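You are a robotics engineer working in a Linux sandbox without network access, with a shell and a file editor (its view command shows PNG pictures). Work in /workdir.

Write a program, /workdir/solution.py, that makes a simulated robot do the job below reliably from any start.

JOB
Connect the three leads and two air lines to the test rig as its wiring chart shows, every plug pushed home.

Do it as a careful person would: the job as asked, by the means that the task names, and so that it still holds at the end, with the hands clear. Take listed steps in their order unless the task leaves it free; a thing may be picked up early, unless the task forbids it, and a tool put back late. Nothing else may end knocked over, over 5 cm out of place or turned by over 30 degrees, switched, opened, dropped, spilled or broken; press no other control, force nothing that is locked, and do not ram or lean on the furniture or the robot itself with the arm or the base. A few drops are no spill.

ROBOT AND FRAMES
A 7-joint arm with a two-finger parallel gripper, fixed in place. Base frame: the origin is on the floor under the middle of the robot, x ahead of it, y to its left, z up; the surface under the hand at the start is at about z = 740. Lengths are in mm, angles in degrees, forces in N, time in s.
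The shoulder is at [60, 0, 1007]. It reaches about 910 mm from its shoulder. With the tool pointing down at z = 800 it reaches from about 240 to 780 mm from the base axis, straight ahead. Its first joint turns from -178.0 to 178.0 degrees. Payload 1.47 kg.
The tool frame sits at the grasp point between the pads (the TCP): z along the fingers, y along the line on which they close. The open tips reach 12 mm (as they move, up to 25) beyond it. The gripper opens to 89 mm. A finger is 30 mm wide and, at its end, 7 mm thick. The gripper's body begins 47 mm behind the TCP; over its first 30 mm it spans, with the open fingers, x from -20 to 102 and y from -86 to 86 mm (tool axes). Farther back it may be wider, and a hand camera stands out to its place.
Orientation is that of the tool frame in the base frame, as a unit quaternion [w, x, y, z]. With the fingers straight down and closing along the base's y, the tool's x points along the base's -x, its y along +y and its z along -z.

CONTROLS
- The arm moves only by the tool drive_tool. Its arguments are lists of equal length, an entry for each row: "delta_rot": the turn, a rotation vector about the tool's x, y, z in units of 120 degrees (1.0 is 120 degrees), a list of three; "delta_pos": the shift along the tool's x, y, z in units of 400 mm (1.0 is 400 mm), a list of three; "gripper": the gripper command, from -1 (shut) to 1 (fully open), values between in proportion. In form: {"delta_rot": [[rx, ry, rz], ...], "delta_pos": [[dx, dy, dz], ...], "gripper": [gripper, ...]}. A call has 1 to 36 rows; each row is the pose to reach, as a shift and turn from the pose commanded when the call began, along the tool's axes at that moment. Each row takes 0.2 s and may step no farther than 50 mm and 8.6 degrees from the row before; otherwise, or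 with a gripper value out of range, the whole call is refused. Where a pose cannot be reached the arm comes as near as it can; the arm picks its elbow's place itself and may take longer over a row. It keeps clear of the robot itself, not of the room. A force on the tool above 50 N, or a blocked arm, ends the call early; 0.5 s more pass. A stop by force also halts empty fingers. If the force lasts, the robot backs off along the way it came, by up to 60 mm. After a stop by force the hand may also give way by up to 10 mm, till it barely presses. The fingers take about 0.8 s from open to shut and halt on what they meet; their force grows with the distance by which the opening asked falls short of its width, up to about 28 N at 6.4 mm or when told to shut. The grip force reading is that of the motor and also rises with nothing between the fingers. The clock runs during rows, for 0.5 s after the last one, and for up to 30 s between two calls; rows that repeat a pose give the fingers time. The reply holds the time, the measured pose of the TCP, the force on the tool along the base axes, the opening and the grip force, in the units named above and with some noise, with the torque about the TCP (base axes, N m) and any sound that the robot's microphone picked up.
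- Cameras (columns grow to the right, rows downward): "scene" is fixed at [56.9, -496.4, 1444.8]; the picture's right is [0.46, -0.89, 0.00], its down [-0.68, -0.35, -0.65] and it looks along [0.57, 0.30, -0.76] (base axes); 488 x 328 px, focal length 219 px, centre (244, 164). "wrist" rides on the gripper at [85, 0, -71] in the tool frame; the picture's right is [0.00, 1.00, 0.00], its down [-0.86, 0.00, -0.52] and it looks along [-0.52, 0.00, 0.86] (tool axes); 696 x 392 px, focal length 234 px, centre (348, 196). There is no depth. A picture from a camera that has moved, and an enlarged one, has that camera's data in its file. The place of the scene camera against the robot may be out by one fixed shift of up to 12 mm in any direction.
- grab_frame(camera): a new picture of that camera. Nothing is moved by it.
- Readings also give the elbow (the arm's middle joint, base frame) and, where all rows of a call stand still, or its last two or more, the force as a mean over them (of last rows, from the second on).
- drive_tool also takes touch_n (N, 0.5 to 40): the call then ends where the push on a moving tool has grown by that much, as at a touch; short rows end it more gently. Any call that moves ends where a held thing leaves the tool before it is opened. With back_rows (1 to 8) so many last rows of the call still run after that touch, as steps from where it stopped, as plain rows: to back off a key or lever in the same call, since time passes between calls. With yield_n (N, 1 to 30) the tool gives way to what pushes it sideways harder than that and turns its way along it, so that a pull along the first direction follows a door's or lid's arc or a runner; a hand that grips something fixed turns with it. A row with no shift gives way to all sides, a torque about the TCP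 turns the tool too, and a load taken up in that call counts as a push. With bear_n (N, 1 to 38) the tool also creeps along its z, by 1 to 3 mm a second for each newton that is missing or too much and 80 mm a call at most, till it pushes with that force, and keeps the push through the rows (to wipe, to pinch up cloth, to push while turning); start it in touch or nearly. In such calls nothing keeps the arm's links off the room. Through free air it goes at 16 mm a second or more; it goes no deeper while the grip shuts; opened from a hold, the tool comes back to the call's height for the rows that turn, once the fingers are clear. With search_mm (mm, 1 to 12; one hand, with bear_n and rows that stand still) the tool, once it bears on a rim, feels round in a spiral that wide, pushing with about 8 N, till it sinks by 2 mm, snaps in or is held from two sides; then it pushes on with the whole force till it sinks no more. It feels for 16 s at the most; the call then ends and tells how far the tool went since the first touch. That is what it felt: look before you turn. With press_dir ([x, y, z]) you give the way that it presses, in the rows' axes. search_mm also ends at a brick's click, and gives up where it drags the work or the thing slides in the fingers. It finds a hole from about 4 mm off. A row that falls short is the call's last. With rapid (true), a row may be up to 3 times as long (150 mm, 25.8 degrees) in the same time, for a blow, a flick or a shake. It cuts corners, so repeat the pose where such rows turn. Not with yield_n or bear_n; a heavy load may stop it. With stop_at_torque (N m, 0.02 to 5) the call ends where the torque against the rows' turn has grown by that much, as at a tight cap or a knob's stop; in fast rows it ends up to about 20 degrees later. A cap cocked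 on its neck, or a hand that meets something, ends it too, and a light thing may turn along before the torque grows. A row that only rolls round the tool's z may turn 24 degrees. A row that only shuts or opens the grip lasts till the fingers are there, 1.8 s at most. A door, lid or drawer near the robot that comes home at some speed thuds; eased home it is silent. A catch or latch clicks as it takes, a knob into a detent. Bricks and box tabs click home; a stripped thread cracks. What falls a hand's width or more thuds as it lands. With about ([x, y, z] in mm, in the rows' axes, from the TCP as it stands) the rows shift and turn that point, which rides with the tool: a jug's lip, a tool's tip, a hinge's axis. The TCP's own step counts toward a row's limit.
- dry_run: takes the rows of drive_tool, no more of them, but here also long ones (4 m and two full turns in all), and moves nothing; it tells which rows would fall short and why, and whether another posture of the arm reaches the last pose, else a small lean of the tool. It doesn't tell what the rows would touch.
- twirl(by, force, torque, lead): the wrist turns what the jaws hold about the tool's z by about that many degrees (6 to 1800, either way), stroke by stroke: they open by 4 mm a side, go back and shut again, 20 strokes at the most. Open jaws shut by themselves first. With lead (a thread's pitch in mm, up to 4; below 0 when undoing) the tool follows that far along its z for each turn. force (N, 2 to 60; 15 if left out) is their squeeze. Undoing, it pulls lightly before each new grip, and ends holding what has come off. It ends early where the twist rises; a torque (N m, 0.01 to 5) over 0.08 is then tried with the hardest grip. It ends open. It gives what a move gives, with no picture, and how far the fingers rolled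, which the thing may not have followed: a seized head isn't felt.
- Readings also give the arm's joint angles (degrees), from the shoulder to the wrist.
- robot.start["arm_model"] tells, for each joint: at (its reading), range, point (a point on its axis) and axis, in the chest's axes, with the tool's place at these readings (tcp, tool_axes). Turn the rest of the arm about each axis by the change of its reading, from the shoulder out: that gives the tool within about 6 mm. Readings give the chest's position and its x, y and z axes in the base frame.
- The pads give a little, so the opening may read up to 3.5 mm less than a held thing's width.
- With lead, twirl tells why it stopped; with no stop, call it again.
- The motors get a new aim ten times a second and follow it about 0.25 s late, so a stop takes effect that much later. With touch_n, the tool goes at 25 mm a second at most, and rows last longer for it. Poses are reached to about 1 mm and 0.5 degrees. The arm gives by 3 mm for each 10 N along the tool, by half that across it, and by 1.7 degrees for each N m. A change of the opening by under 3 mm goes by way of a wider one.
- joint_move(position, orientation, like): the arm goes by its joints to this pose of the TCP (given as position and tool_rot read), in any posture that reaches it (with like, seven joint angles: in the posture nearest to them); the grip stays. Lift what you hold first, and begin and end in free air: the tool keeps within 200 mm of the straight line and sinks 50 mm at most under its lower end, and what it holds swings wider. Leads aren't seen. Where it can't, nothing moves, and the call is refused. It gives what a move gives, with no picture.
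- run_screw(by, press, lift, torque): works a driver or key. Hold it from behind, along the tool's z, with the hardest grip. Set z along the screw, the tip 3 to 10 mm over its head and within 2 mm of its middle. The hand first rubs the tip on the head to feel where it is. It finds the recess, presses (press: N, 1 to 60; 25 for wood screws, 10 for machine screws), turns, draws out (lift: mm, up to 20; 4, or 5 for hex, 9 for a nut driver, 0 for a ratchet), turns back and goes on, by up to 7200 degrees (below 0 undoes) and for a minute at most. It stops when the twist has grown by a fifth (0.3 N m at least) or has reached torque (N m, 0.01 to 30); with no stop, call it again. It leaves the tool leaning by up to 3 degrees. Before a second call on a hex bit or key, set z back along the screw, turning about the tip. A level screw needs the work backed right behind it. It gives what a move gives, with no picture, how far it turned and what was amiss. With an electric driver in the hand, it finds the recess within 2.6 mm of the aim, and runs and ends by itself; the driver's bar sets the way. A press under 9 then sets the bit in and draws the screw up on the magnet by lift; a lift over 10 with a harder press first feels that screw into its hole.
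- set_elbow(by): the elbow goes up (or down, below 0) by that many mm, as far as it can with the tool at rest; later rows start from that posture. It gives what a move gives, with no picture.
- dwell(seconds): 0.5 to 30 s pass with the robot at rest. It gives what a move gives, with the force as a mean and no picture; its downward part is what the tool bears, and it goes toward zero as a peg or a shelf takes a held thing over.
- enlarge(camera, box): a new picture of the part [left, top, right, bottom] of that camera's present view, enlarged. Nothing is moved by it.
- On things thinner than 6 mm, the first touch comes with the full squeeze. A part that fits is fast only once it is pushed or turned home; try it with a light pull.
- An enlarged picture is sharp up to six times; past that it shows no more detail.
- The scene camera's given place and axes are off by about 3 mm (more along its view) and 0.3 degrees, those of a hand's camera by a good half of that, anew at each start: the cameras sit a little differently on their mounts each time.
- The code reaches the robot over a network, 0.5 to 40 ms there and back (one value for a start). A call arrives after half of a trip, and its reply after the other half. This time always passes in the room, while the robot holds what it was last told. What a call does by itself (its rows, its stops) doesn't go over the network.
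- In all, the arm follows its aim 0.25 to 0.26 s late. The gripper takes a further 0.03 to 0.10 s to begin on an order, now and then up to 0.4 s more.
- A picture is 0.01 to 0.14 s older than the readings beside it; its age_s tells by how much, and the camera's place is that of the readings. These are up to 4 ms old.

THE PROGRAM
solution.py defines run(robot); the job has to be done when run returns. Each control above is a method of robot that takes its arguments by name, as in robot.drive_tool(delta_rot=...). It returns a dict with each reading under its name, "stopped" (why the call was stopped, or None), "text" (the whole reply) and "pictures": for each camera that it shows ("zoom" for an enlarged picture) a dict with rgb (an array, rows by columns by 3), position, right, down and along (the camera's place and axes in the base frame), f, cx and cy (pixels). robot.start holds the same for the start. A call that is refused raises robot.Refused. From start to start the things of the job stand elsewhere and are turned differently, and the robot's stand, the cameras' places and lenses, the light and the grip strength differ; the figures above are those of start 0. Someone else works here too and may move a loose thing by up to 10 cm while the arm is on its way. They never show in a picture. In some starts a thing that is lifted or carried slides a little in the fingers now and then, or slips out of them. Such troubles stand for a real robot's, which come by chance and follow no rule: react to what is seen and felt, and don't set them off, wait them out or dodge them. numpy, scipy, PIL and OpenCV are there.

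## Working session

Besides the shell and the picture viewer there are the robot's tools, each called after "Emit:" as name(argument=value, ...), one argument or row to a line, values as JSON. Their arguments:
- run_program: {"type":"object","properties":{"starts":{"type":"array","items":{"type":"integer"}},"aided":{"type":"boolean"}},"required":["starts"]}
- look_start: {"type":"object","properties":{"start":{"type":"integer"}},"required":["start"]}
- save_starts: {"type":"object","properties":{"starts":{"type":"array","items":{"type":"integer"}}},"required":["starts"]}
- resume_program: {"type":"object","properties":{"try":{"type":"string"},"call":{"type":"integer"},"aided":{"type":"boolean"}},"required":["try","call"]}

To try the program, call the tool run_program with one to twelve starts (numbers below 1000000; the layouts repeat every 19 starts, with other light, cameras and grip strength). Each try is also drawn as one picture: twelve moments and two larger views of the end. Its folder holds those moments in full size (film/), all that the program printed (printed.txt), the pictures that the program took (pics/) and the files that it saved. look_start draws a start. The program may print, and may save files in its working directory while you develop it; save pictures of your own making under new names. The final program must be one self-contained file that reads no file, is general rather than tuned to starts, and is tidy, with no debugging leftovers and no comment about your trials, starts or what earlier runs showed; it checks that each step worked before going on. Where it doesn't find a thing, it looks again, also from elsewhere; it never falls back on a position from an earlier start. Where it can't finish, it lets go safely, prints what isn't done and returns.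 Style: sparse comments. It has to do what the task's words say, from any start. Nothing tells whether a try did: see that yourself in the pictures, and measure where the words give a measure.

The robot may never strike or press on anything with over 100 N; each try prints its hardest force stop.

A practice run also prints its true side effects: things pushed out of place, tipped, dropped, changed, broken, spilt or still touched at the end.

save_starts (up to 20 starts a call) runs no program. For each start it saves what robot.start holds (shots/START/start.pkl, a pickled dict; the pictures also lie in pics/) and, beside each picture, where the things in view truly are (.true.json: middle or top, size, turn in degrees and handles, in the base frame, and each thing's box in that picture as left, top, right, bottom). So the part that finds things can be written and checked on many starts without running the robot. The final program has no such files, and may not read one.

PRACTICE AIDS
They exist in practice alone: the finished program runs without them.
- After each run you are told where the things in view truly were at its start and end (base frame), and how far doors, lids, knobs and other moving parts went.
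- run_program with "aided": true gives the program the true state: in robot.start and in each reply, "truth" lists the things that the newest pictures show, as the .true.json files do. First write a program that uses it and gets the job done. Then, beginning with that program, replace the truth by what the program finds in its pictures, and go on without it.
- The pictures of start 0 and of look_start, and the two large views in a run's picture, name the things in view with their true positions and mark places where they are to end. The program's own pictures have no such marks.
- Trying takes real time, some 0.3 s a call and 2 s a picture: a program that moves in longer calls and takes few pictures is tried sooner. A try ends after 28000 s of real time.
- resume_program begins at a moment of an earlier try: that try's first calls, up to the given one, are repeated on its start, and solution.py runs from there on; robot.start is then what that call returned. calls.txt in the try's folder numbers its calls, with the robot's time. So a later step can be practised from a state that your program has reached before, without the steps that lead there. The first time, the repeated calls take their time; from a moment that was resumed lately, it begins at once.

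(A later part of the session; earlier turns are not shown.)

View /workdir/v/w0.png

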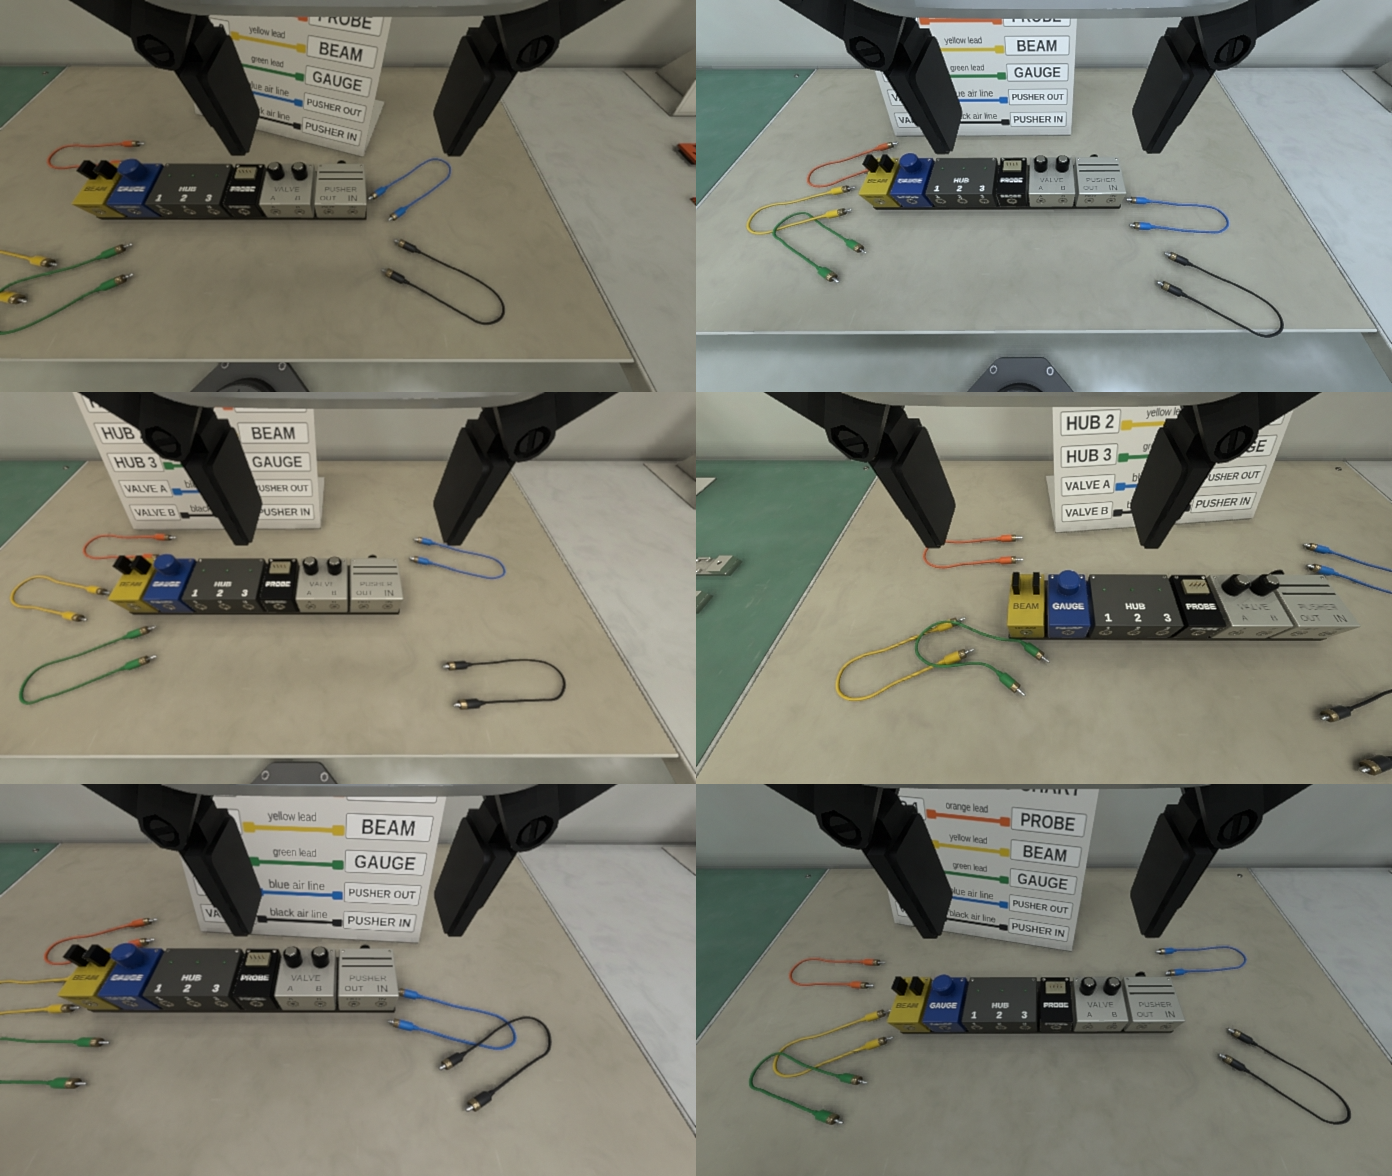

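View /workdir/v/w6.png

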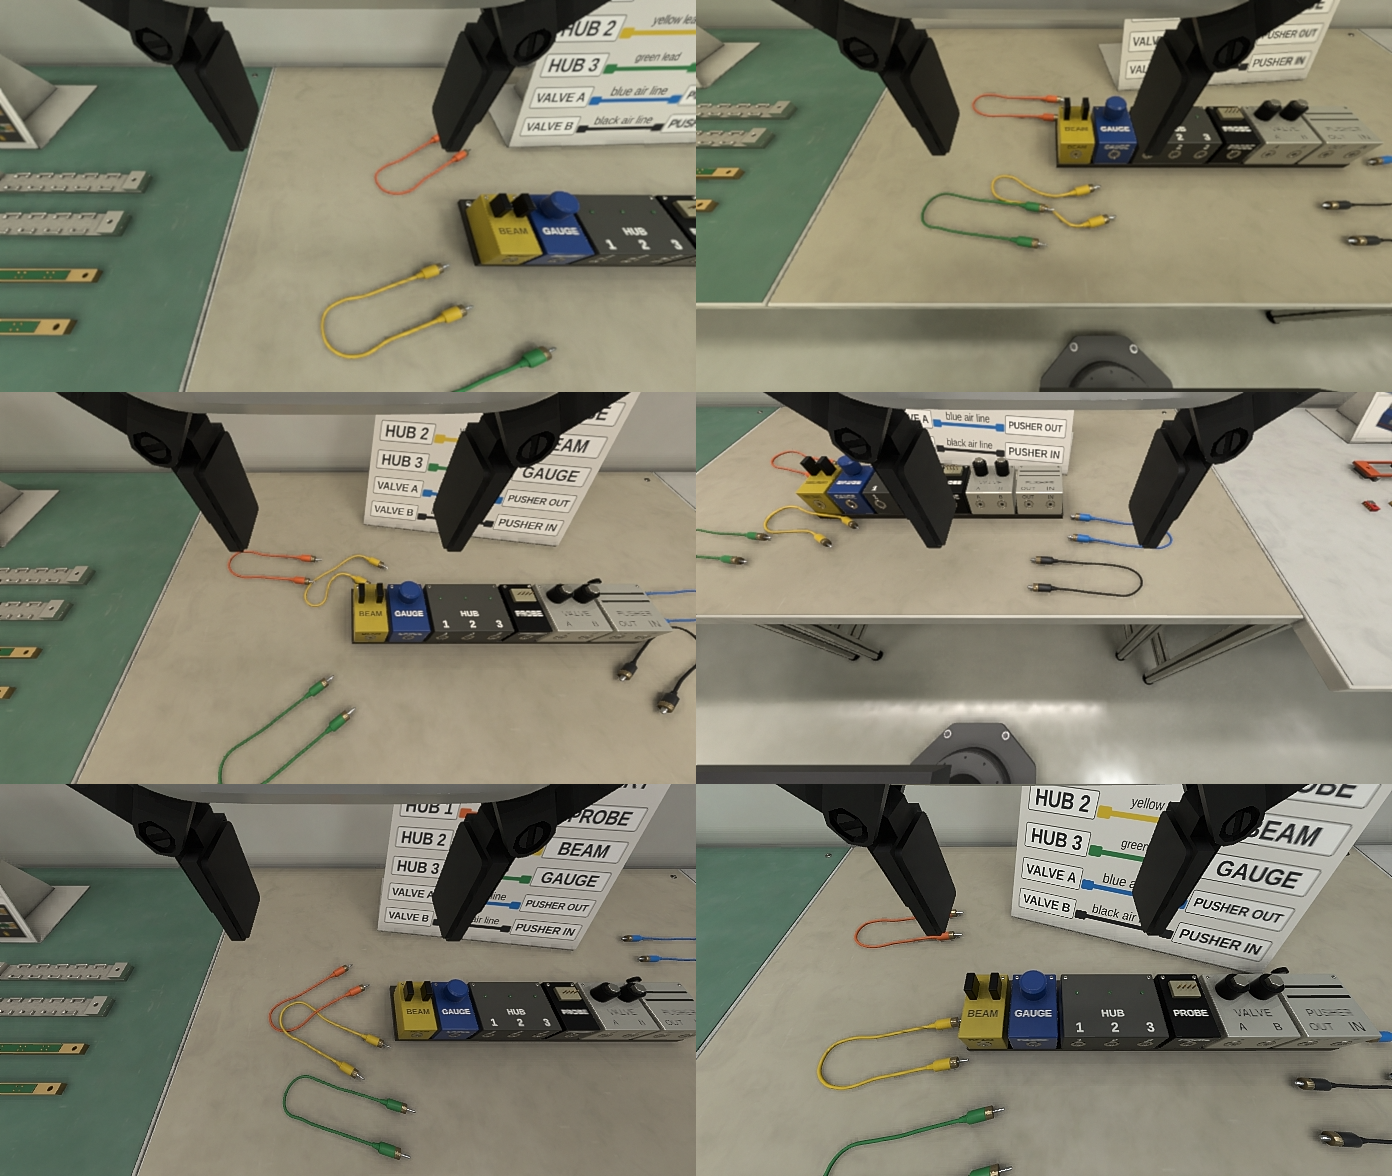

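View /workdir/v/w12.png

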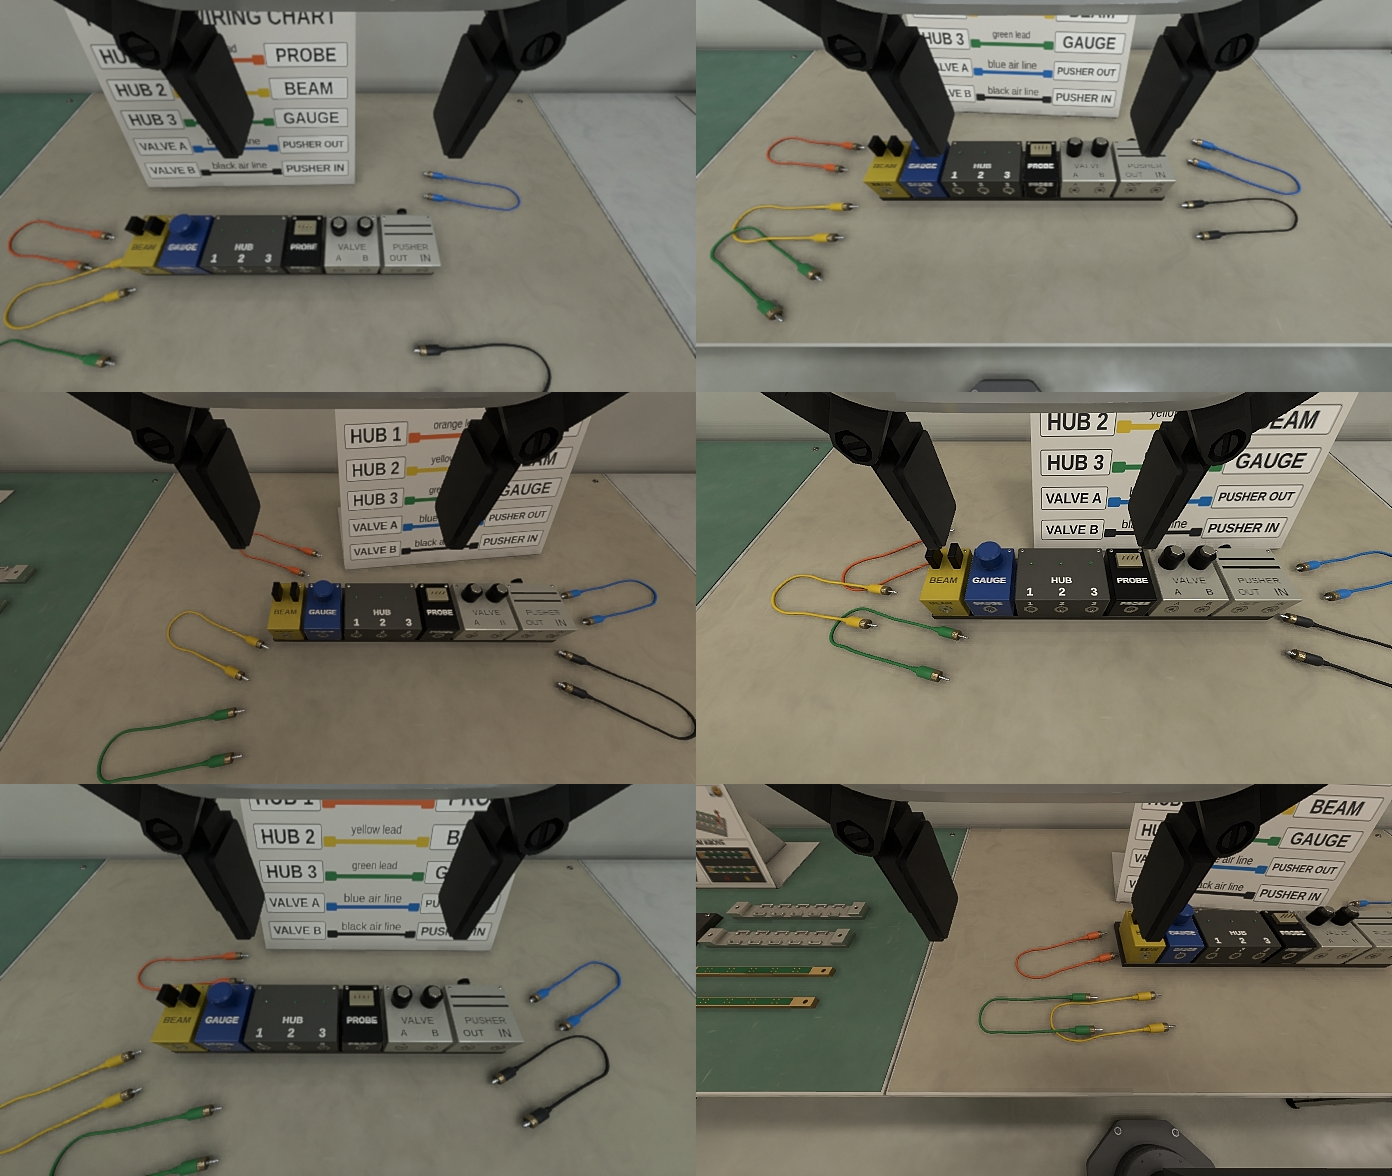

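View /workdir/v/s.png

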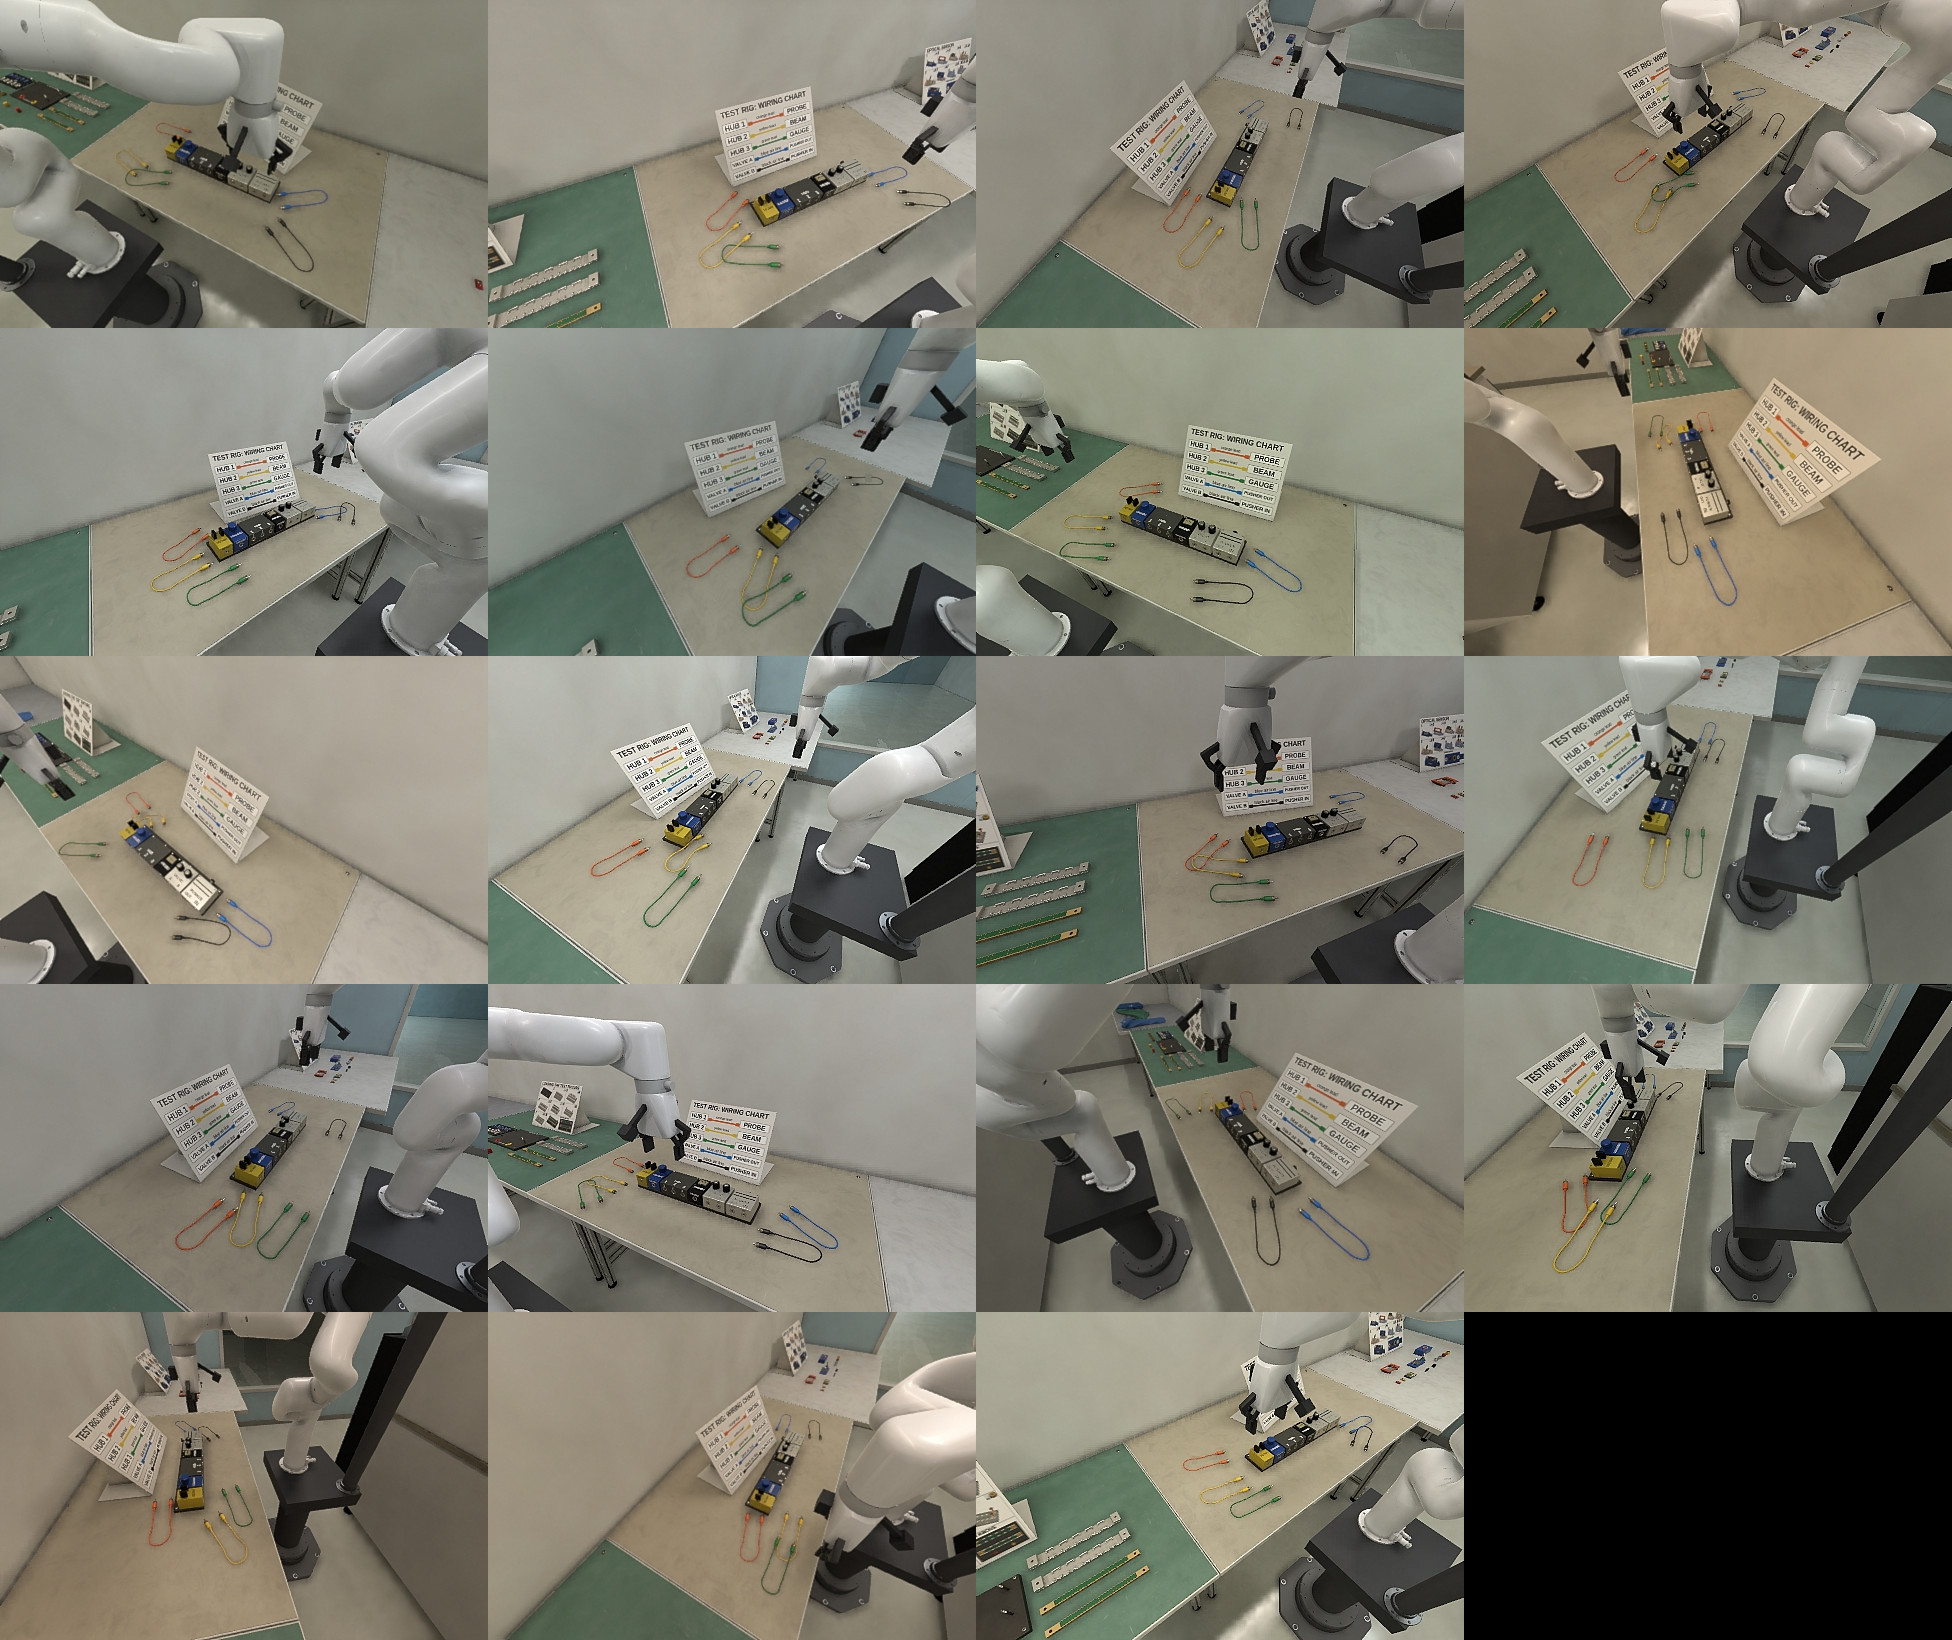

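```bash
cd /workdir; python3 -c "
import json
for i in range(19):
    T={}
    for c in ('scene','wrist'):
        for t in json.load(open(f'shots/{i}/pics/000_{c}.true.json'))['things']:
            T[(t['name'],tuple(t['centre']))]=t
    print(i, ' | '.join('%s %d,%d,%d y%d t%s'%(t['name'][:3],*t['centre'],t['yaw'],t['tilt']) for t in T.values() if 'plug' in t['name']))
    print('   ',set(t['name'] for t in T.values() if 'plug' not in t['name'] and 'lead' not in t['name'] and 'line' not in t['name']))
"
cat > lib0.py <<'EOF'
import numpy as np, pickle
from scipy.spatial.transform import Rotation as Rot

def qmat(q): return Rot.from_quat([q[1],q[2],q[3],q[0]]).as_matrix()
def matq(R):
    x,y,z,w=Rot.from_matrix(R).as_quat(); return [float(w),float(x),float(y),float(z)]
def down(yaw=0,pitch=0):
    # yaw: heading of tool -x; pitch>0: fingers lean forward (tips ahead)
    return Rot.from_euler('z',yaw,degrees=True).as_matrix()@Rot.from_euler('y',-pitch,degrees=True).as_matrix()@np.diag([-1.,1,-1])
class Arm:
    def __init__(s,robot):
        s.r=robot; s.last=robot.start; s.p=np.array(robot.start['position'],float); s.R=qmat(robot.start['tool_rot']); s.g=1.0
    def go(s,p=None,R=None,g=None,step=40,rstep=8,hold=0,**kw):
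        p=s.p if p is None else np.array(p,float); R=s.R if R is None else R; g=s.g if g is None else g
        while True:
            dp=s.R.T@(p-s.p); dr=Rot.from_matrix(s.R.T@R).as_rotvec(degrees=True)
            n=max(1,int(np.ceil(max(np.linalg.norm(dp)/step,np.linalg.norm(dr)/rstep))))
            m=min(n,36-hold)
            f=[(i+1)/n for i in range(m)]; f+= [f[-1]]*hold
            o=s.r.drive_tool(delta_pos=[list(dp*k/400) for k in f],delta_rot=[list(dr*k/120) for k in f],gripper=[g]*len(f),**kw)
            s.last=o; s.g=g
            if o['stopped']:
                print('STOP',o['stopped']); s.p=np.array(o['position'],float); s.R=qmat(o['tool_rot']); return o
            s.p=s.p+s.R@dp*f[-1]; s.R=s.R@Rot.from_rotvec(dr*f[-1],degrees=True).as_matrix()
            if m==n: return o
EOF
cat lib0.py > solution.py; cat >> solution.py <<'EOF'
def run(robot):
    a=Arm(robot)
    print(robot.start.get('truth'))
    o=a.go([400,-130,950],down(0,0)); print(o['text'], o['pictures'].keys())
    o=robot.grab_frame(camera='wrist'); print(o['text'], o['pictures'].keys())
    o=a.go([380,-130,830],down(0,20)); print(o['text'])
    o=robot.grab_frame(camera='wrist')
    o=robot.enlarge(camera='wrist',box=[232,130,464,262]); print(o['text'],{k:(v if k!='rgb' else v.shape) for k,v in o['pictures']['zoom'].items()})
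    o=robot.enlarge(camera='wrist',box=[290,160,406,226]); print(o['text'],{k:(v if k!='rgb' else v.shape) for k,v in o['pictures']['zoom'].items()})
    o=robot.enlarge(camera='wrist',box=[0,0,696,392]); print(o['text'],{k:(v if k!='rgb' else v.shape) for k,v in o['pictures']['zoom'].items()})
    o=robot.enlarge(camera='wrist',box=[200,100,400,300]); print(o['text'],{k:(v if k!='rgb' else v.shape) for k,v in o['pictures']['zoom'].items()})
    o=robot.enlarge(camera='wrist',box=[0,100,696,200]); print(o['text'],{k:(v if k!='rgb' else v.shape) for k,v in o['pictures']['zoom'].items()})
    o=robot.enlarge(camera='scene',box=[150,100,330,220]); print(o['text'],{k:(v if k!='rgb' else v.shape) for k,v in o['pictures']['zoom'].items()})
    a.go([380,-130,900],down(0,0))
    a.go([383,-442,900],down(62,0))
    a.go([383,-442,800],down(62,0))
    o=robot.grab_frame(camera='wrist')
    o=robot.enlarge(camera='wrist',box=[232,100,464,232])
    a.go([383,-442,900],down(62,0))
    a.go([375,16,900],down(-63,0))
    a.go([375,16,800],down(-63,0))
    o=robot.grab_frame(camera='wrist')
    o=robot.enlarge(camera='wrist',box=[232,100,464,232])
    print(o['text'])
EOF
```

```text
0 gre 350,4,747 y-153 t90 | gre 399,29,747 y-153 t90 | yel 327,145,747 y169 t90 | yel 381,135,747 y169 t90 | ora 583,112,747 y-178 t90 | ora 638,114,747 y-178 t90 | bla 359,-430,747 y-28 t90 | bla 408,-455,747 y-27 t90 | blu 469,-446,747 y37 t90 | blu 513,-414,747 y37 t90
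    set()
1 gre 384,270,747 y153 t90 | gre 432,244,747 y152 t90 | yel 499,306,747 y-164 t90 | yel 552,322,747 y-164 t90 | ora 621,249,747 y-156 t90 | ora 672,271,747 y-156 t90 | bla 359,-296,747 y-28 t90 | bla 408,-322,747 y-28 t90 | blu 469,-273,747 y-5 t90 | blu 524,-278,747 y-5 t90
    set()
2 gre 423,136,747 y-157 t90 | gre 474,157,747 y-157 t90 | yel 502,286,747 y167 t90 | yel 556,273,747 y167 t90 | ora 636,206,747 y177 t90 | ora 691,203,747 y177 t90 | bla 363,-374,747 y4 t90 | bla 418,-370,747 y4 t90 | blu 627,-347,747 y-17 t90 | blu 679,-363,747 y-17 t90
    set()
3 gre 394,232,747 y143 t90 | gre 438,199,747 y144 t90 | yel 432,313,747 y-156 t90 | yel 482,335,747 y-156 t90 | ora 609,251,747 y-176 t90 | ora 664,255,747 y-176 t90 | bla 306,-207,747 y15 t90 | bla 359,-193,747 y15 t90 | blu 589,-315,747 y-25 t90 | blu 639,-338,747 y-25 t90
    set()
4 gre 404,259,747 y179 t90 | gre 459,258,747 y179 t90 | yel 512,333,747 y-177 t90 | yel 567,336,747 y-177 t90 | ora 646,274,747 y-161 t90 | ora 698,292,747 y-161 t90 | bla 384,-286,747 y28 t90 | bla 433,-262,747 y28 t90 | blu 486,-199,747 y-15 t90 | blu 540,-213,747 y-15 t90
    {'wiring chart'}
5 gre 380,258,747 y165 t90 | gre 433,244,747 y168 t89 | yel 491,225,747 y-158 t90 | yel 542,245,747 y-158 t90 | ora 606,300,747 y176 t90 | ora 661,296,747 y176 t90 | bla 456,-375,747 y-37 t90 | bla 500,-408,747 y-37 t90 | blu 634,-333,747 y6 t90 | blu 689,-328,747 y6 t90
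    set()
6 gre 303,31,747 y-161 t90 | gre 355,48,747 y-161 t90 | yel 399,133,747 y-161 t90 | yel 451,150,747 y-161 t90 | ora 656,62,747 y-146 t90 | ora 702,92,747 y-146 t90 | bla 308,-325,747 y21 t90 | bla 360,-305,747 y21 t90 | blu 483,-429,747 y-16 t90 | blu 536,-444,747 y-16 t90
    set()
7 gre 326,230,747 y170 t90 | gre 380,221,747 y170 t90 | yel 359,131,747 y-164 t90 | yel 411,146,747 y-164 t90 | ora 575,196,747 y173 t90 | ora 629,189,747 y173 t90 | bla 329,-226,747 y1 t90 | bla 384,-225,747 y1 t90 | blu 415,-362,747 y10 t90 | blu 470,-353,747 y10 t90
    set()
8 gre 347,206,747 y-144 t90 | gre 391,239,747 y-144 t90 | yel 578,165,747 y148 t90 | yel 624,137,747 y148 t90 | ora 582,283,747 y172 t90 | ora 636,276,747 y172 t90 | bla 368,-274,747 y36 t90 | bla 413,-242,747 y36 t90 | blu 495,-342,747 y5 t90 | blu 550,-338,747 y5 t90
    set()
9 gre 450,279,747 y172 t90 | gre 505,271,747 y172 t90 | yel 495,147,747 y146 t90 | yel 539,116,747 y147 t90 | ora 685,262,747 y157 t90 | ora 736,240,747 y157 t90 | bla 395,-249,747 y-4 t90 | bla 450,-253,747 y-4 t90 | blu 501,-319,747 y-8 t90 | blu 555,-327,747 y-8 t90
    set()
10 gre 307,262,747 y164 t90 | gre 360,247,747 y164 t90 | yel 410,316,747 y150 t90 | yel 456,273,747 y157 t90 | ora 555,302,747 y-152 t89 | ora 599,333,747 y-146 t90 | bla 285,-225,747 y17 t90 | bla 338,-210,747 y17 t90 | blu 629,-301,747 y1 t90 | blu 684,-300,747 y1 t90
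    set()
11 gre 332,98,747 y-167 t90 | gre 386,110,747 y-167 t90 | yel 441,161,747 y-169 t90 | yel 495,171,747 y-169 t90 | ora 655,208,747 y-173 t90 | ora 710,215,747 y-173 t90 | bla 362,-283,747 y-3 t90 | bla 417,-286,747 y-3 t90 | blu 475,-405,747 y2 t90
    {'wiring chart'}
12 gre 288,208,747 y171 t90 | gre 342,199,747 y171 t90 | yel 428,214,747 y-161 t90 | yel 480,232,747 y-161 t90 | ora 474,305,747 y169 t90 | ora 527,294,747 y169 t90 | bla 353,-264,747 y2 t90 | blu 605,-322,747 y-11 t90 | blu 660,-332,747 y-11 t90
    {'wiring chart'}
13 gre 388,223,747 y152 t90 | gre 438,197,747 y153 t90 | yel 490,196,747 y-180 t90 | yel 544,197,747 y-179 t90 | ora 624,246,747 y170 t90 | ora 678,237,747 y170 t90 | bla 493,-394,747 y6 t90 | bla 548,-388,747 y6 t90 | blu 633,-427,747 y-26 t90 | blu 683,-451,747 y-26 t90
    set()
14 gre 344,230,747 y-170 t90 | gre 398,239,747 y-170 t90 | yel 454,240,747 y157 t90 | yel 505,219,747 y157 t90 | ora 651,163,747 y157 t90 | ora 702,141,747 y157 t90 | bla 431,-284,747 y-26 t90 | bla 480,-308,747 y-26 t90 | blu 547,-376,747 y14 t90 | blu 601,-363,747 y14 t90
    {'wiring chart'}
15 gre 432,73,747 y165 t90 | gre 485,59,747 y165 t90 | yel 500,189,747 y170 t90 | yel 554,179,747 y170 t89 | ora 620,91,747 y-153 t90 | ora 669,116,747 y-154 t90 | bla 453,-407,747 y-19 t90 | bla 505,-425,747 y-19 t90 | blu 546,-508,747 y14 t90 | blu 599,-495,747 y14 t90
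    {'wiring chart'}
16 gre 329,113,747 y-169 t90 | gre 383,123,747 y-169 t90 | yel 400,235,747 y-155 t90 | yel 449,259,747 y-155 t90 | ora 577,141,747 y-176 t90 | ora 632,144,747 y-176 t90 | bla 378,-302,747 y25 t90 | bla 428,-279,747 y25 t90 | blu 504,-406,747 y29 t90 | blu 552,-380,747 y29 t90
    {'wiring chart'}
17 gre 337,317,747 y-179 t90 | gre 393,318,747 y-180 t90 | yel 341,205,747 y-173 t90 | yel 396,211,747 y-173 t90 | ora 476,266,747 y-163 t90 | ora 529,282,747 y-163 t90 | blu 620,-296,747 y7 t90
    set()
18 gre 332,188,747 y172 t90 | gre 387,181,747 y172 t90 | yel 428,246,747 y167 t90 | yel 481,233,747 y167 t90 | ora 584,221,747 y161 t90 | ora 636,203,747 y161 t90 | bla 343,-285,747 y20 t90 | blu 445,-359,747 y-4 t90
    set()
```

Emit:
run_program(
  starts=[0],
  aided=true,
)

```text
start 0: the program ran to its end; ended at 14 s after 20 calls; force stops 0; side effects: none; picture: runs/003_start0/film.png
truly, at the start (base frame, mm): green lead middle [329.0, 105.0, 747.0]; green plug middle [350.0, 4.0, 747.0], turned -153.0 degrees; green plug middle [399.0, 29.0, 747.0], turned -153.0 degrees; yellow lead middle [374.0, 238.0, 743.0]; yellow plug middle [327.0, 145.0, 747.0], turned 169.0 degrees; yellow plug middle [381.0, 135.0, 747.0], turned 169.0 degrees; orange lead middle [607.0, 213.0, 743.0]; orange plug middle [583.0, 112.0, 747.0], turned -178.0 degrees; orange plug middle [638.0, 114.0, 747.0], turned -178.0 degrees; black air line middle [338.0, -529.0, 743.0]; black plug middle [359.0, -430.0, 747.0], turned -28.0 degrees; black plug middle [408.0, -455.0, 747.0], turned -27.0 degrees; blue air line middle [550.0, -509.0, 743.0]; blue plug middle [469.0, -446.0, 747.0], turned 37.0 degrees; blue plug middle [513.0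, -414.0, 747.0], turned 37.0 degrees
truly, at the end (base frame, mm): green lead middle [329.0, 105.0, 747.0]; green plug middle [350.0, 4.0, 747.0], turned -153.0 degrees; green plug middle [399.0, 29.0, 747.0], turned -153.0 degrees; yellow lead middle [374.0, 238.0, 743.0]; yellow plug middle [381.0, 135.0, 747.0], turned 169.0 degrees; orange lead middle [607.0, 213.0, 743.0]; orange plug middle [583.0, 112.0, 747.0], turned -178.0 degrees; orange plug middle [638.0, 114.0, 747.0], turned -178.0 degrees; black air line middle [338.0, -529.0, 743.0]; black plug middle [359.0, -430.0, 747.0], turned -28.0 degrees; black plug middle [408.0, -455.0, 747.0], turned -27.0 degrees; blue air line middle [550.0, -509.0, 743.0]; blue plug middle [469.0, -446.0, 747.0], turned 37.0 degrees; blue plug middle [513.0, -414.0, 747.0], turned 37.0 degrees; wiring chart middle [762.0, -219.0, 873.0], turned -108.0 degrees
ints allow a turn about the tool's z of: [70.0, -360.0]
chest position: [-0.1, -0.1, 1007.0]
chest axes: [[1.0, 0.0, 0.0], [0.0, 1.0, 0.0], [0.0, 0.0, 1.0]] dict_keys([])
taken dict_keys(['wrist'])
t: 3.2
position: [379.5, -129.4, 830.2]
tool_rot: [0.173, 0.001, 0.985, 0.0]
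ft_force: [0.2, -0.1, -0.9]
ft_torque: [0.04, -0.05, 0.02]
grip_width: 88.7
finger_force: 0.0
joint angles: [-22.2, -17.3, 1.9, 166.9, 32.7, 13.7, 129.0]
elbow: [29.0, 14.3, 1303.5]
joints allow a turn about the tool's z of: [60.0, -360.0]
chest position: [-0.1, -0.1, 1007.0]
chest axes: [[1.0, 0.0, 0.0], [0.0, 1.0, 0.0], [0.0, 0.0, 1.0]]
2.97 times; it has an f, cx and cy of its own {'position': array([ 274.5, -129.6,  868.3]), 'right': array([1.5e-03, 1.0e+00, 8.0e-04]), 'down': array([ 0.6289, -0.0016,  0.7775]), 'along': array([ 7.775e-01, -7.000e-04, -6.289e-01]), 'f': 694.2, 'cx': 348.0, 'cy': 196.0, 'age_s': 0.033, 'rgb': (392, 696, 3)}
5.94 times; it has an f, cx and cy of its own {'position': array([ 274.4, -129.5,  868.2]), 'right': array([1.5e-03, 1.0e+00, 8.0e-04]), 'down': array([ 0.6289, -0.0016,  0.7775]), 'along': array([ 7.775e-01, -7.000e-04, -6.289e-01]), 'f': 1388.3, 'cx': 348.0, 'cy': 213.8, 'age_s': 0.043, 'rgb': (392, 696, 3)}
1.00 times; it has an f, cx and cy of its own {'position': array([ 274.4, -129.5,  868.2]), 'right': array([1.6e-03, 1.0e+00, 8.0e-04]), 'down': array([ 0.6289, -0.0016,  0.7775]), 'along': array([ 7.775e-01, -7.000e-04, -6.289e-01]), 'f': 233.7, 'cx': 348.0, 'cy': 196.0, 'age_s': 0.053, 'rgb': (392, 696, 3)}
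1.96 times; it has an f, cx and cy of its own {'position': array([ 274.3, -129.4,  868.1]), 'right': array([1.6e-03, 1.0e+00, 7.0e-04]), 'down': array([ 0.6287, -0.0016,  0.7776]), 'along': array([ 0.7776, -0.0008, -0.6287]), 'f': 458.1, 'cx': 442.1, 'cy': 188.2, 'age_s': 0.04, 'rgb': (392, 696, 3)}
1.00 times; it has an f, cx and cy of its own {'position': array([ 274.3, -129.4,  868.1]), 'right': array([1.6e-03, 1.0e+00, 6.0e-04]), 'down': array([ 0.6286, -0.0015,  0.7777]), 'along': array([ 0.7777, -0.0009, -0.6286]), 'f': 233.7, 'cx': 348.0, 'cy': 196.0, 'age_s': 0.05, 'rgb': (392, 696, 3)}
2.71 times; it has an f, cx and cy of its own {'position': array([  56.9, -496.4, 1444.8]), 'right': array([ 0.4636, -0.8861,  0.    ]), 'down': array([-0.6758, -0.3536, -0.6467]), 'along': array([ 0.5731,  0.2998, -0.7627]), 'f': 594.5, 'cx': 254.8, 'cy': 174.8, 'age_s': 0.044, 'rgb': (328, 488, 3)}
2.97 times; it has an f, cx and cy of its own
```

```bash
cd /workdir; ls runs/003_start0 runs/003_start0/*/; cat runs/003_start0/calls.txt; head -c 5000 runs/003_start0/printed.txt | tail -c 2500; grep -h -o '{"name": "wiring chart"[^}]*}' shots/*/pics/*.true.json
```

```text
runs/003_start0:
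calls.txt
film
film.png
pics
printed.txt
solution.py

runs/003_start0/film/:
00_0s.png
01_0s.png
02_7s.png
03_7s.png
04_7s.png
05_7s.png
06_13s.png
07_13s.png
08_13s.png
09_13s.png
10_14s.png
11_14s.png

runs/003_start0/pics/:
000_scene.json
000_scene.png
000_wrist.json
000_wrist.png
002_wrist.json
002_wrist.png
004_wrist.json
004_wrist.png
005_zoom.json
005_zoom.png
006_zoom.json
006_zoom.png
007_zoom.json
007_zoom.png
008_zoom.json
008_zoom.png
009_zoom.json
009_zoom.png
010_zoom.json
010_zoom.png
015_wrist.json
015_wrist.png
016_zoom.json
016_zoom.png
021_wrist.json
021_wrist.png
022_zoom.json
022_zoom.png
1 1.9 s drive_tool
2 1.9 s grab_frame
3 3.2 s drive_tool
4 3.2 s grab_frame
5 3.2 s enlarge
6 3.3 s enlarge
7 3.3 s enlarge
8 3.3 s enlarge
9 3.3 s enlarge
10 3.3 s enlarge
11 4.4 s drive_tool
12 6.6 s drive_tool
13 7.9 s drive_tool
14 7.9 s grab_frame
15 7.9 s enlarge
16 9.0 s drive_tool
17 13.0 s drive_tool
18 13.7 s drive_tool
19 13.7 s grab_frame
20 13.7 s enlarge
es: [-36.3, -20.0, 14.6, 139.1, 5.5, 60.4, 154.7]
elbow: [23.7, 42.3, 1302.1]
joints allow a turn about the tool's z of: [70.0, -360.0]
chest position: [-0.1, -0.1, 1007.0]
chest axes: [[1.0, 0.0, 0.0], [0.0, 1.0, 0.0], [0.0, 0.0, 1.0]] dict_keys([])
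taken dict_keys(['wrist'])
t: 3.2
position: [379.5, -129.4, 830.2]
tool_rot: [0.173, 0.001, 0.985, 0.0]
ft_force: [0.2, -0.1, -0.9]
ft_torque: [0.04, -0.05, 0.02]
grip_width: 88.7
finger_force: 0.0
joint angles: [-22.2, -17.3, 1.9, 166.9, 32.7, 13.7, 129.0]
elbow: [29.0, 14.3, 1303.5]
joints allow a turn about the tool's z of: [60.0, -360.0]
chest position: [-0.1, -0.1, 1007.0]
chest axes: [[1.0, 0.0, 0.0], [0.0, 1.0, 0.0], [0.0, 0.0, 1.0]]
2.97 times; it has an f, cx and cy of its own {'position': array([ 274.5, -129.6,  868.3]), 'right': array([1.5e-03, 1.0e+00, 8.0e-04]), 'down': array([ 0.6289, -0.0016,  0.7775]), 'along': array([ 7.775e-01, -7.000e-04, -6.289e-01]), 'f': 694.2, 'cx': 348.0, 'cy': 196.0, 'age_s': 0.033, 'rgb': (392, 696, 3)}
5.94 times; it has an f, cx and cy of its own {'position': array([ 274.4, -129.5,  868.2]), 'right': array([1.5e-03, 1.0e+00, 8.0e-04]), 'down': array([ 0.6289, -0.0016,  0.7775]), 'along': array([ 7.775e-01, -7.000e-04, -6.289e-01]), 'f': 1388.3, 'cx': 348.0, 'cy': 213.8, 'age_s': 0.043, 'rgb': (392, 696, 3)}
1.00 times; it has an f, cx and cy of its own {'position': array([ 274.4, -129.5,  868.2]), 'right': array([1.6e-03, 1.0e+00, 8.0e-04]), 'down': array([ 0.6289, -0.0016,  0.7775]), 'along': array([ 7.775e-01, -7.000e-04, -6.289e-01]), 'f': 233.7, 'cx': 348.0, 'cy': 196.0, 'age_s': 0.053, 'rgb': (392, 696, 3)}
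1.96 times; it has an f, cx and cy of its own {'position': array([ 274.3, -129.4,  868.1]), 'right': array([1.6e-03, 1.0e+00, 7.0e-04]), 'down': array([ 0.6287, -0.0016,  0.7776]), 'along': array([ 0.7776, -0.0008, -0.6287]), 'f': 458.1, 'cx': 442.1, 'cy': 188.2, 'age_s': 0.04, 'rgb': (392, 696, 3)}
1.00 times; it has an f, cx and cy of its own {'position': array([ 274.3, -129.4,  868.1]), 'right': array([1.6e-03, 1.0e+00, 6.0e-04]), 'down': array([ 0.6286, -0.0015,  0.7777]), 'along': array([ 0.7777, -0.0009, -0.6286]), 'f': 233.7, 'cx': 348.0, 'cy': 196.0, 'age_s': 0.05, 'rgb': (392, 696, 3)}
2.71 times; it has an f, cx and cy of its own {'position': array([  56.9, -496.4, 1444.8]), 'right': array([ 0.4636, -0.8861,  0.    ]), 'down': array([-0.6758, -0.3536, -0.6467]), 'along': array([ 0.5731,  0.2998, -0.7627]), 'f': 594.5, 'cx': 254.8, 'cy': 174.8, 'age{"name": "wiring chart", "centre": [730.0, -129.0, 873.0], "size": [420.0, 193.0, 265.0], "yaw": -108.0, "tilt": 0, "foot_top_z": [740.0, 1005.0], "box": [77, 34, 210, 158]}
{"name": "wiring chart", "centre": [730.0, -129.0, 873.0], "size": [420.0, 193.0, 265.0], "yaw": -108.0, "tilt": 0, "foot_top_z": [740.0, 1005.0], "box": [0, 202, 381, 392]}
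{"name": "wiring chart", "centre": [732.0, 49.0, 873.0], "size": [420.0, 193.0, 265.0], "yaw": -89.0, "tilt": 0, "foot_top_z": [740.0, 1005.0], "box": [150, 80, 259, 199]}
{"name": "wiring chart", "centre": [732.0, 49.0, 873.0], "size": [420.0, 193.0, 265.0], "yaw": -89.0, "tilt": 0, "foot_top_z": [740.0, 1005.0], "box": [340, 204, 632, 385]}
{"name": "wiring chart", "centre": [775.0, -130.0, 873.0], "size": [420.0, 193.0, 265.0], "yaw": -84.0, "tilt": 0, "foot_top_z": [740.0, 1005.0], "box": [280, 69, 443, 204]}
{"name": "wiring chart", "centre": [775.0, -130.0, 873.0], "size": [420.0, 193.0, 265.0], "yaw": -84.0, "tilt": 0, "foot_top_z": [740.0, 1005.0], "box": [104, 214, 361, 376]}
{"name": "wiring chart", "centre": [731.0, -260.0, 873.0], "size": [420.0, 193.0, 265.0], "yaw": -89.0, "tilt": 0, "foot_top_z": [740.0, 1005.0], "box": [51, 48, 165, 165]}
{"name": "wiring chart", "centre": [731.0, -260.0, 873.0], "size": [420.0, 193.0, 265.0], "yaw": -89.0, "tilt": 0, "foot_top_z": [740.0, 1005.0], "box": [33, 232, 362, 392]}
{"name": "wiring chart", "centre": [744.0, -120.0, 873.0], "size": [420.0, 193.0, 265.0], "yaw": -90.0, "tilt": 0, "foot_top_z": [740.0, 1005.0], "box": [67, 77, 167, 190]}
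{"name": "wiring chart", "centre": [744.0, -120.0, 873.0], "size": [420.0, 193.0, 265.0], "yaw": -90.0, "tilt": 0, "foot_top_z": [740.0, 1005.0], "box": [180, 225, 456, 377]}
{"name": "wiring chart", "centre": [759.0, -45.0, 873.0], "size": [420.0, 193.0, 265.0], "yaw": -94.0, "tilt": 0, "foot_top_z": [740.0, 1005.0], "box": [208, 114, 300, 196]}
{"name": "wiring chart", "centre": [759.0, -45.0, 873.0], "size": [420.0, 193.0, 265.0], "yaw": -94.0, "tilt": 0, "foot_top_z": [740.0, 1005.0], "box": [250, 232, 516, 381]}
```

View /workdir/runs/003_start0/film.png

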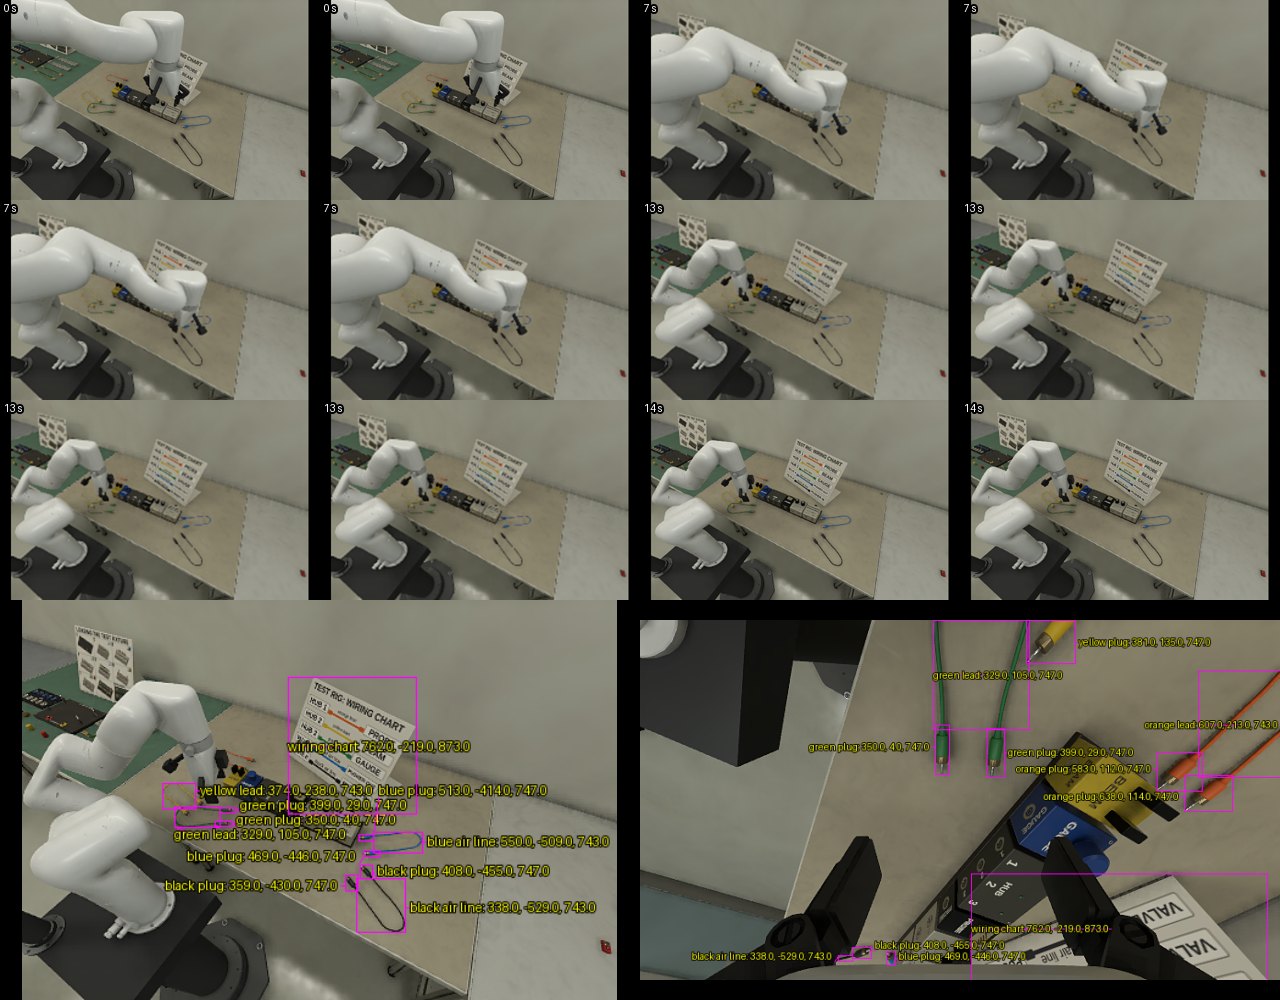

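```bash
cd /workdir; cat > mont.py <<'EOF'
import sys
from PIL import Image
out=sys.argv[1]; cols=int(sys.argv[2]); fs=sys.argv[3:]
ims=[Image.open(f).convert('RGB') for f in fs]
ims=[i.rotate(180) if i.size==(696,392) else i for i in ims]
w=max(i.size[0] for i in ims); h=max(i.size[1] for i in ims)
W=Image.new('RGB',(w*cols,h*((len(ims)+cols-1)//cols)))
for k,i in enumerate(ims): W.paste(i,((k%cols)*w,(k//cols)*h))
W.save(out)
EOF
p=runs/003_start0/pics; python3 mont.py v/a.png 2 $p/002_wrist.png $p/004_wrist.png $p/005_zoom.png $p/006_zoom.png $p/015_wrist.png $p/016_zoom.png $p/021_wrist.png $p/022_zoom.png
```

```text
(no output)
```

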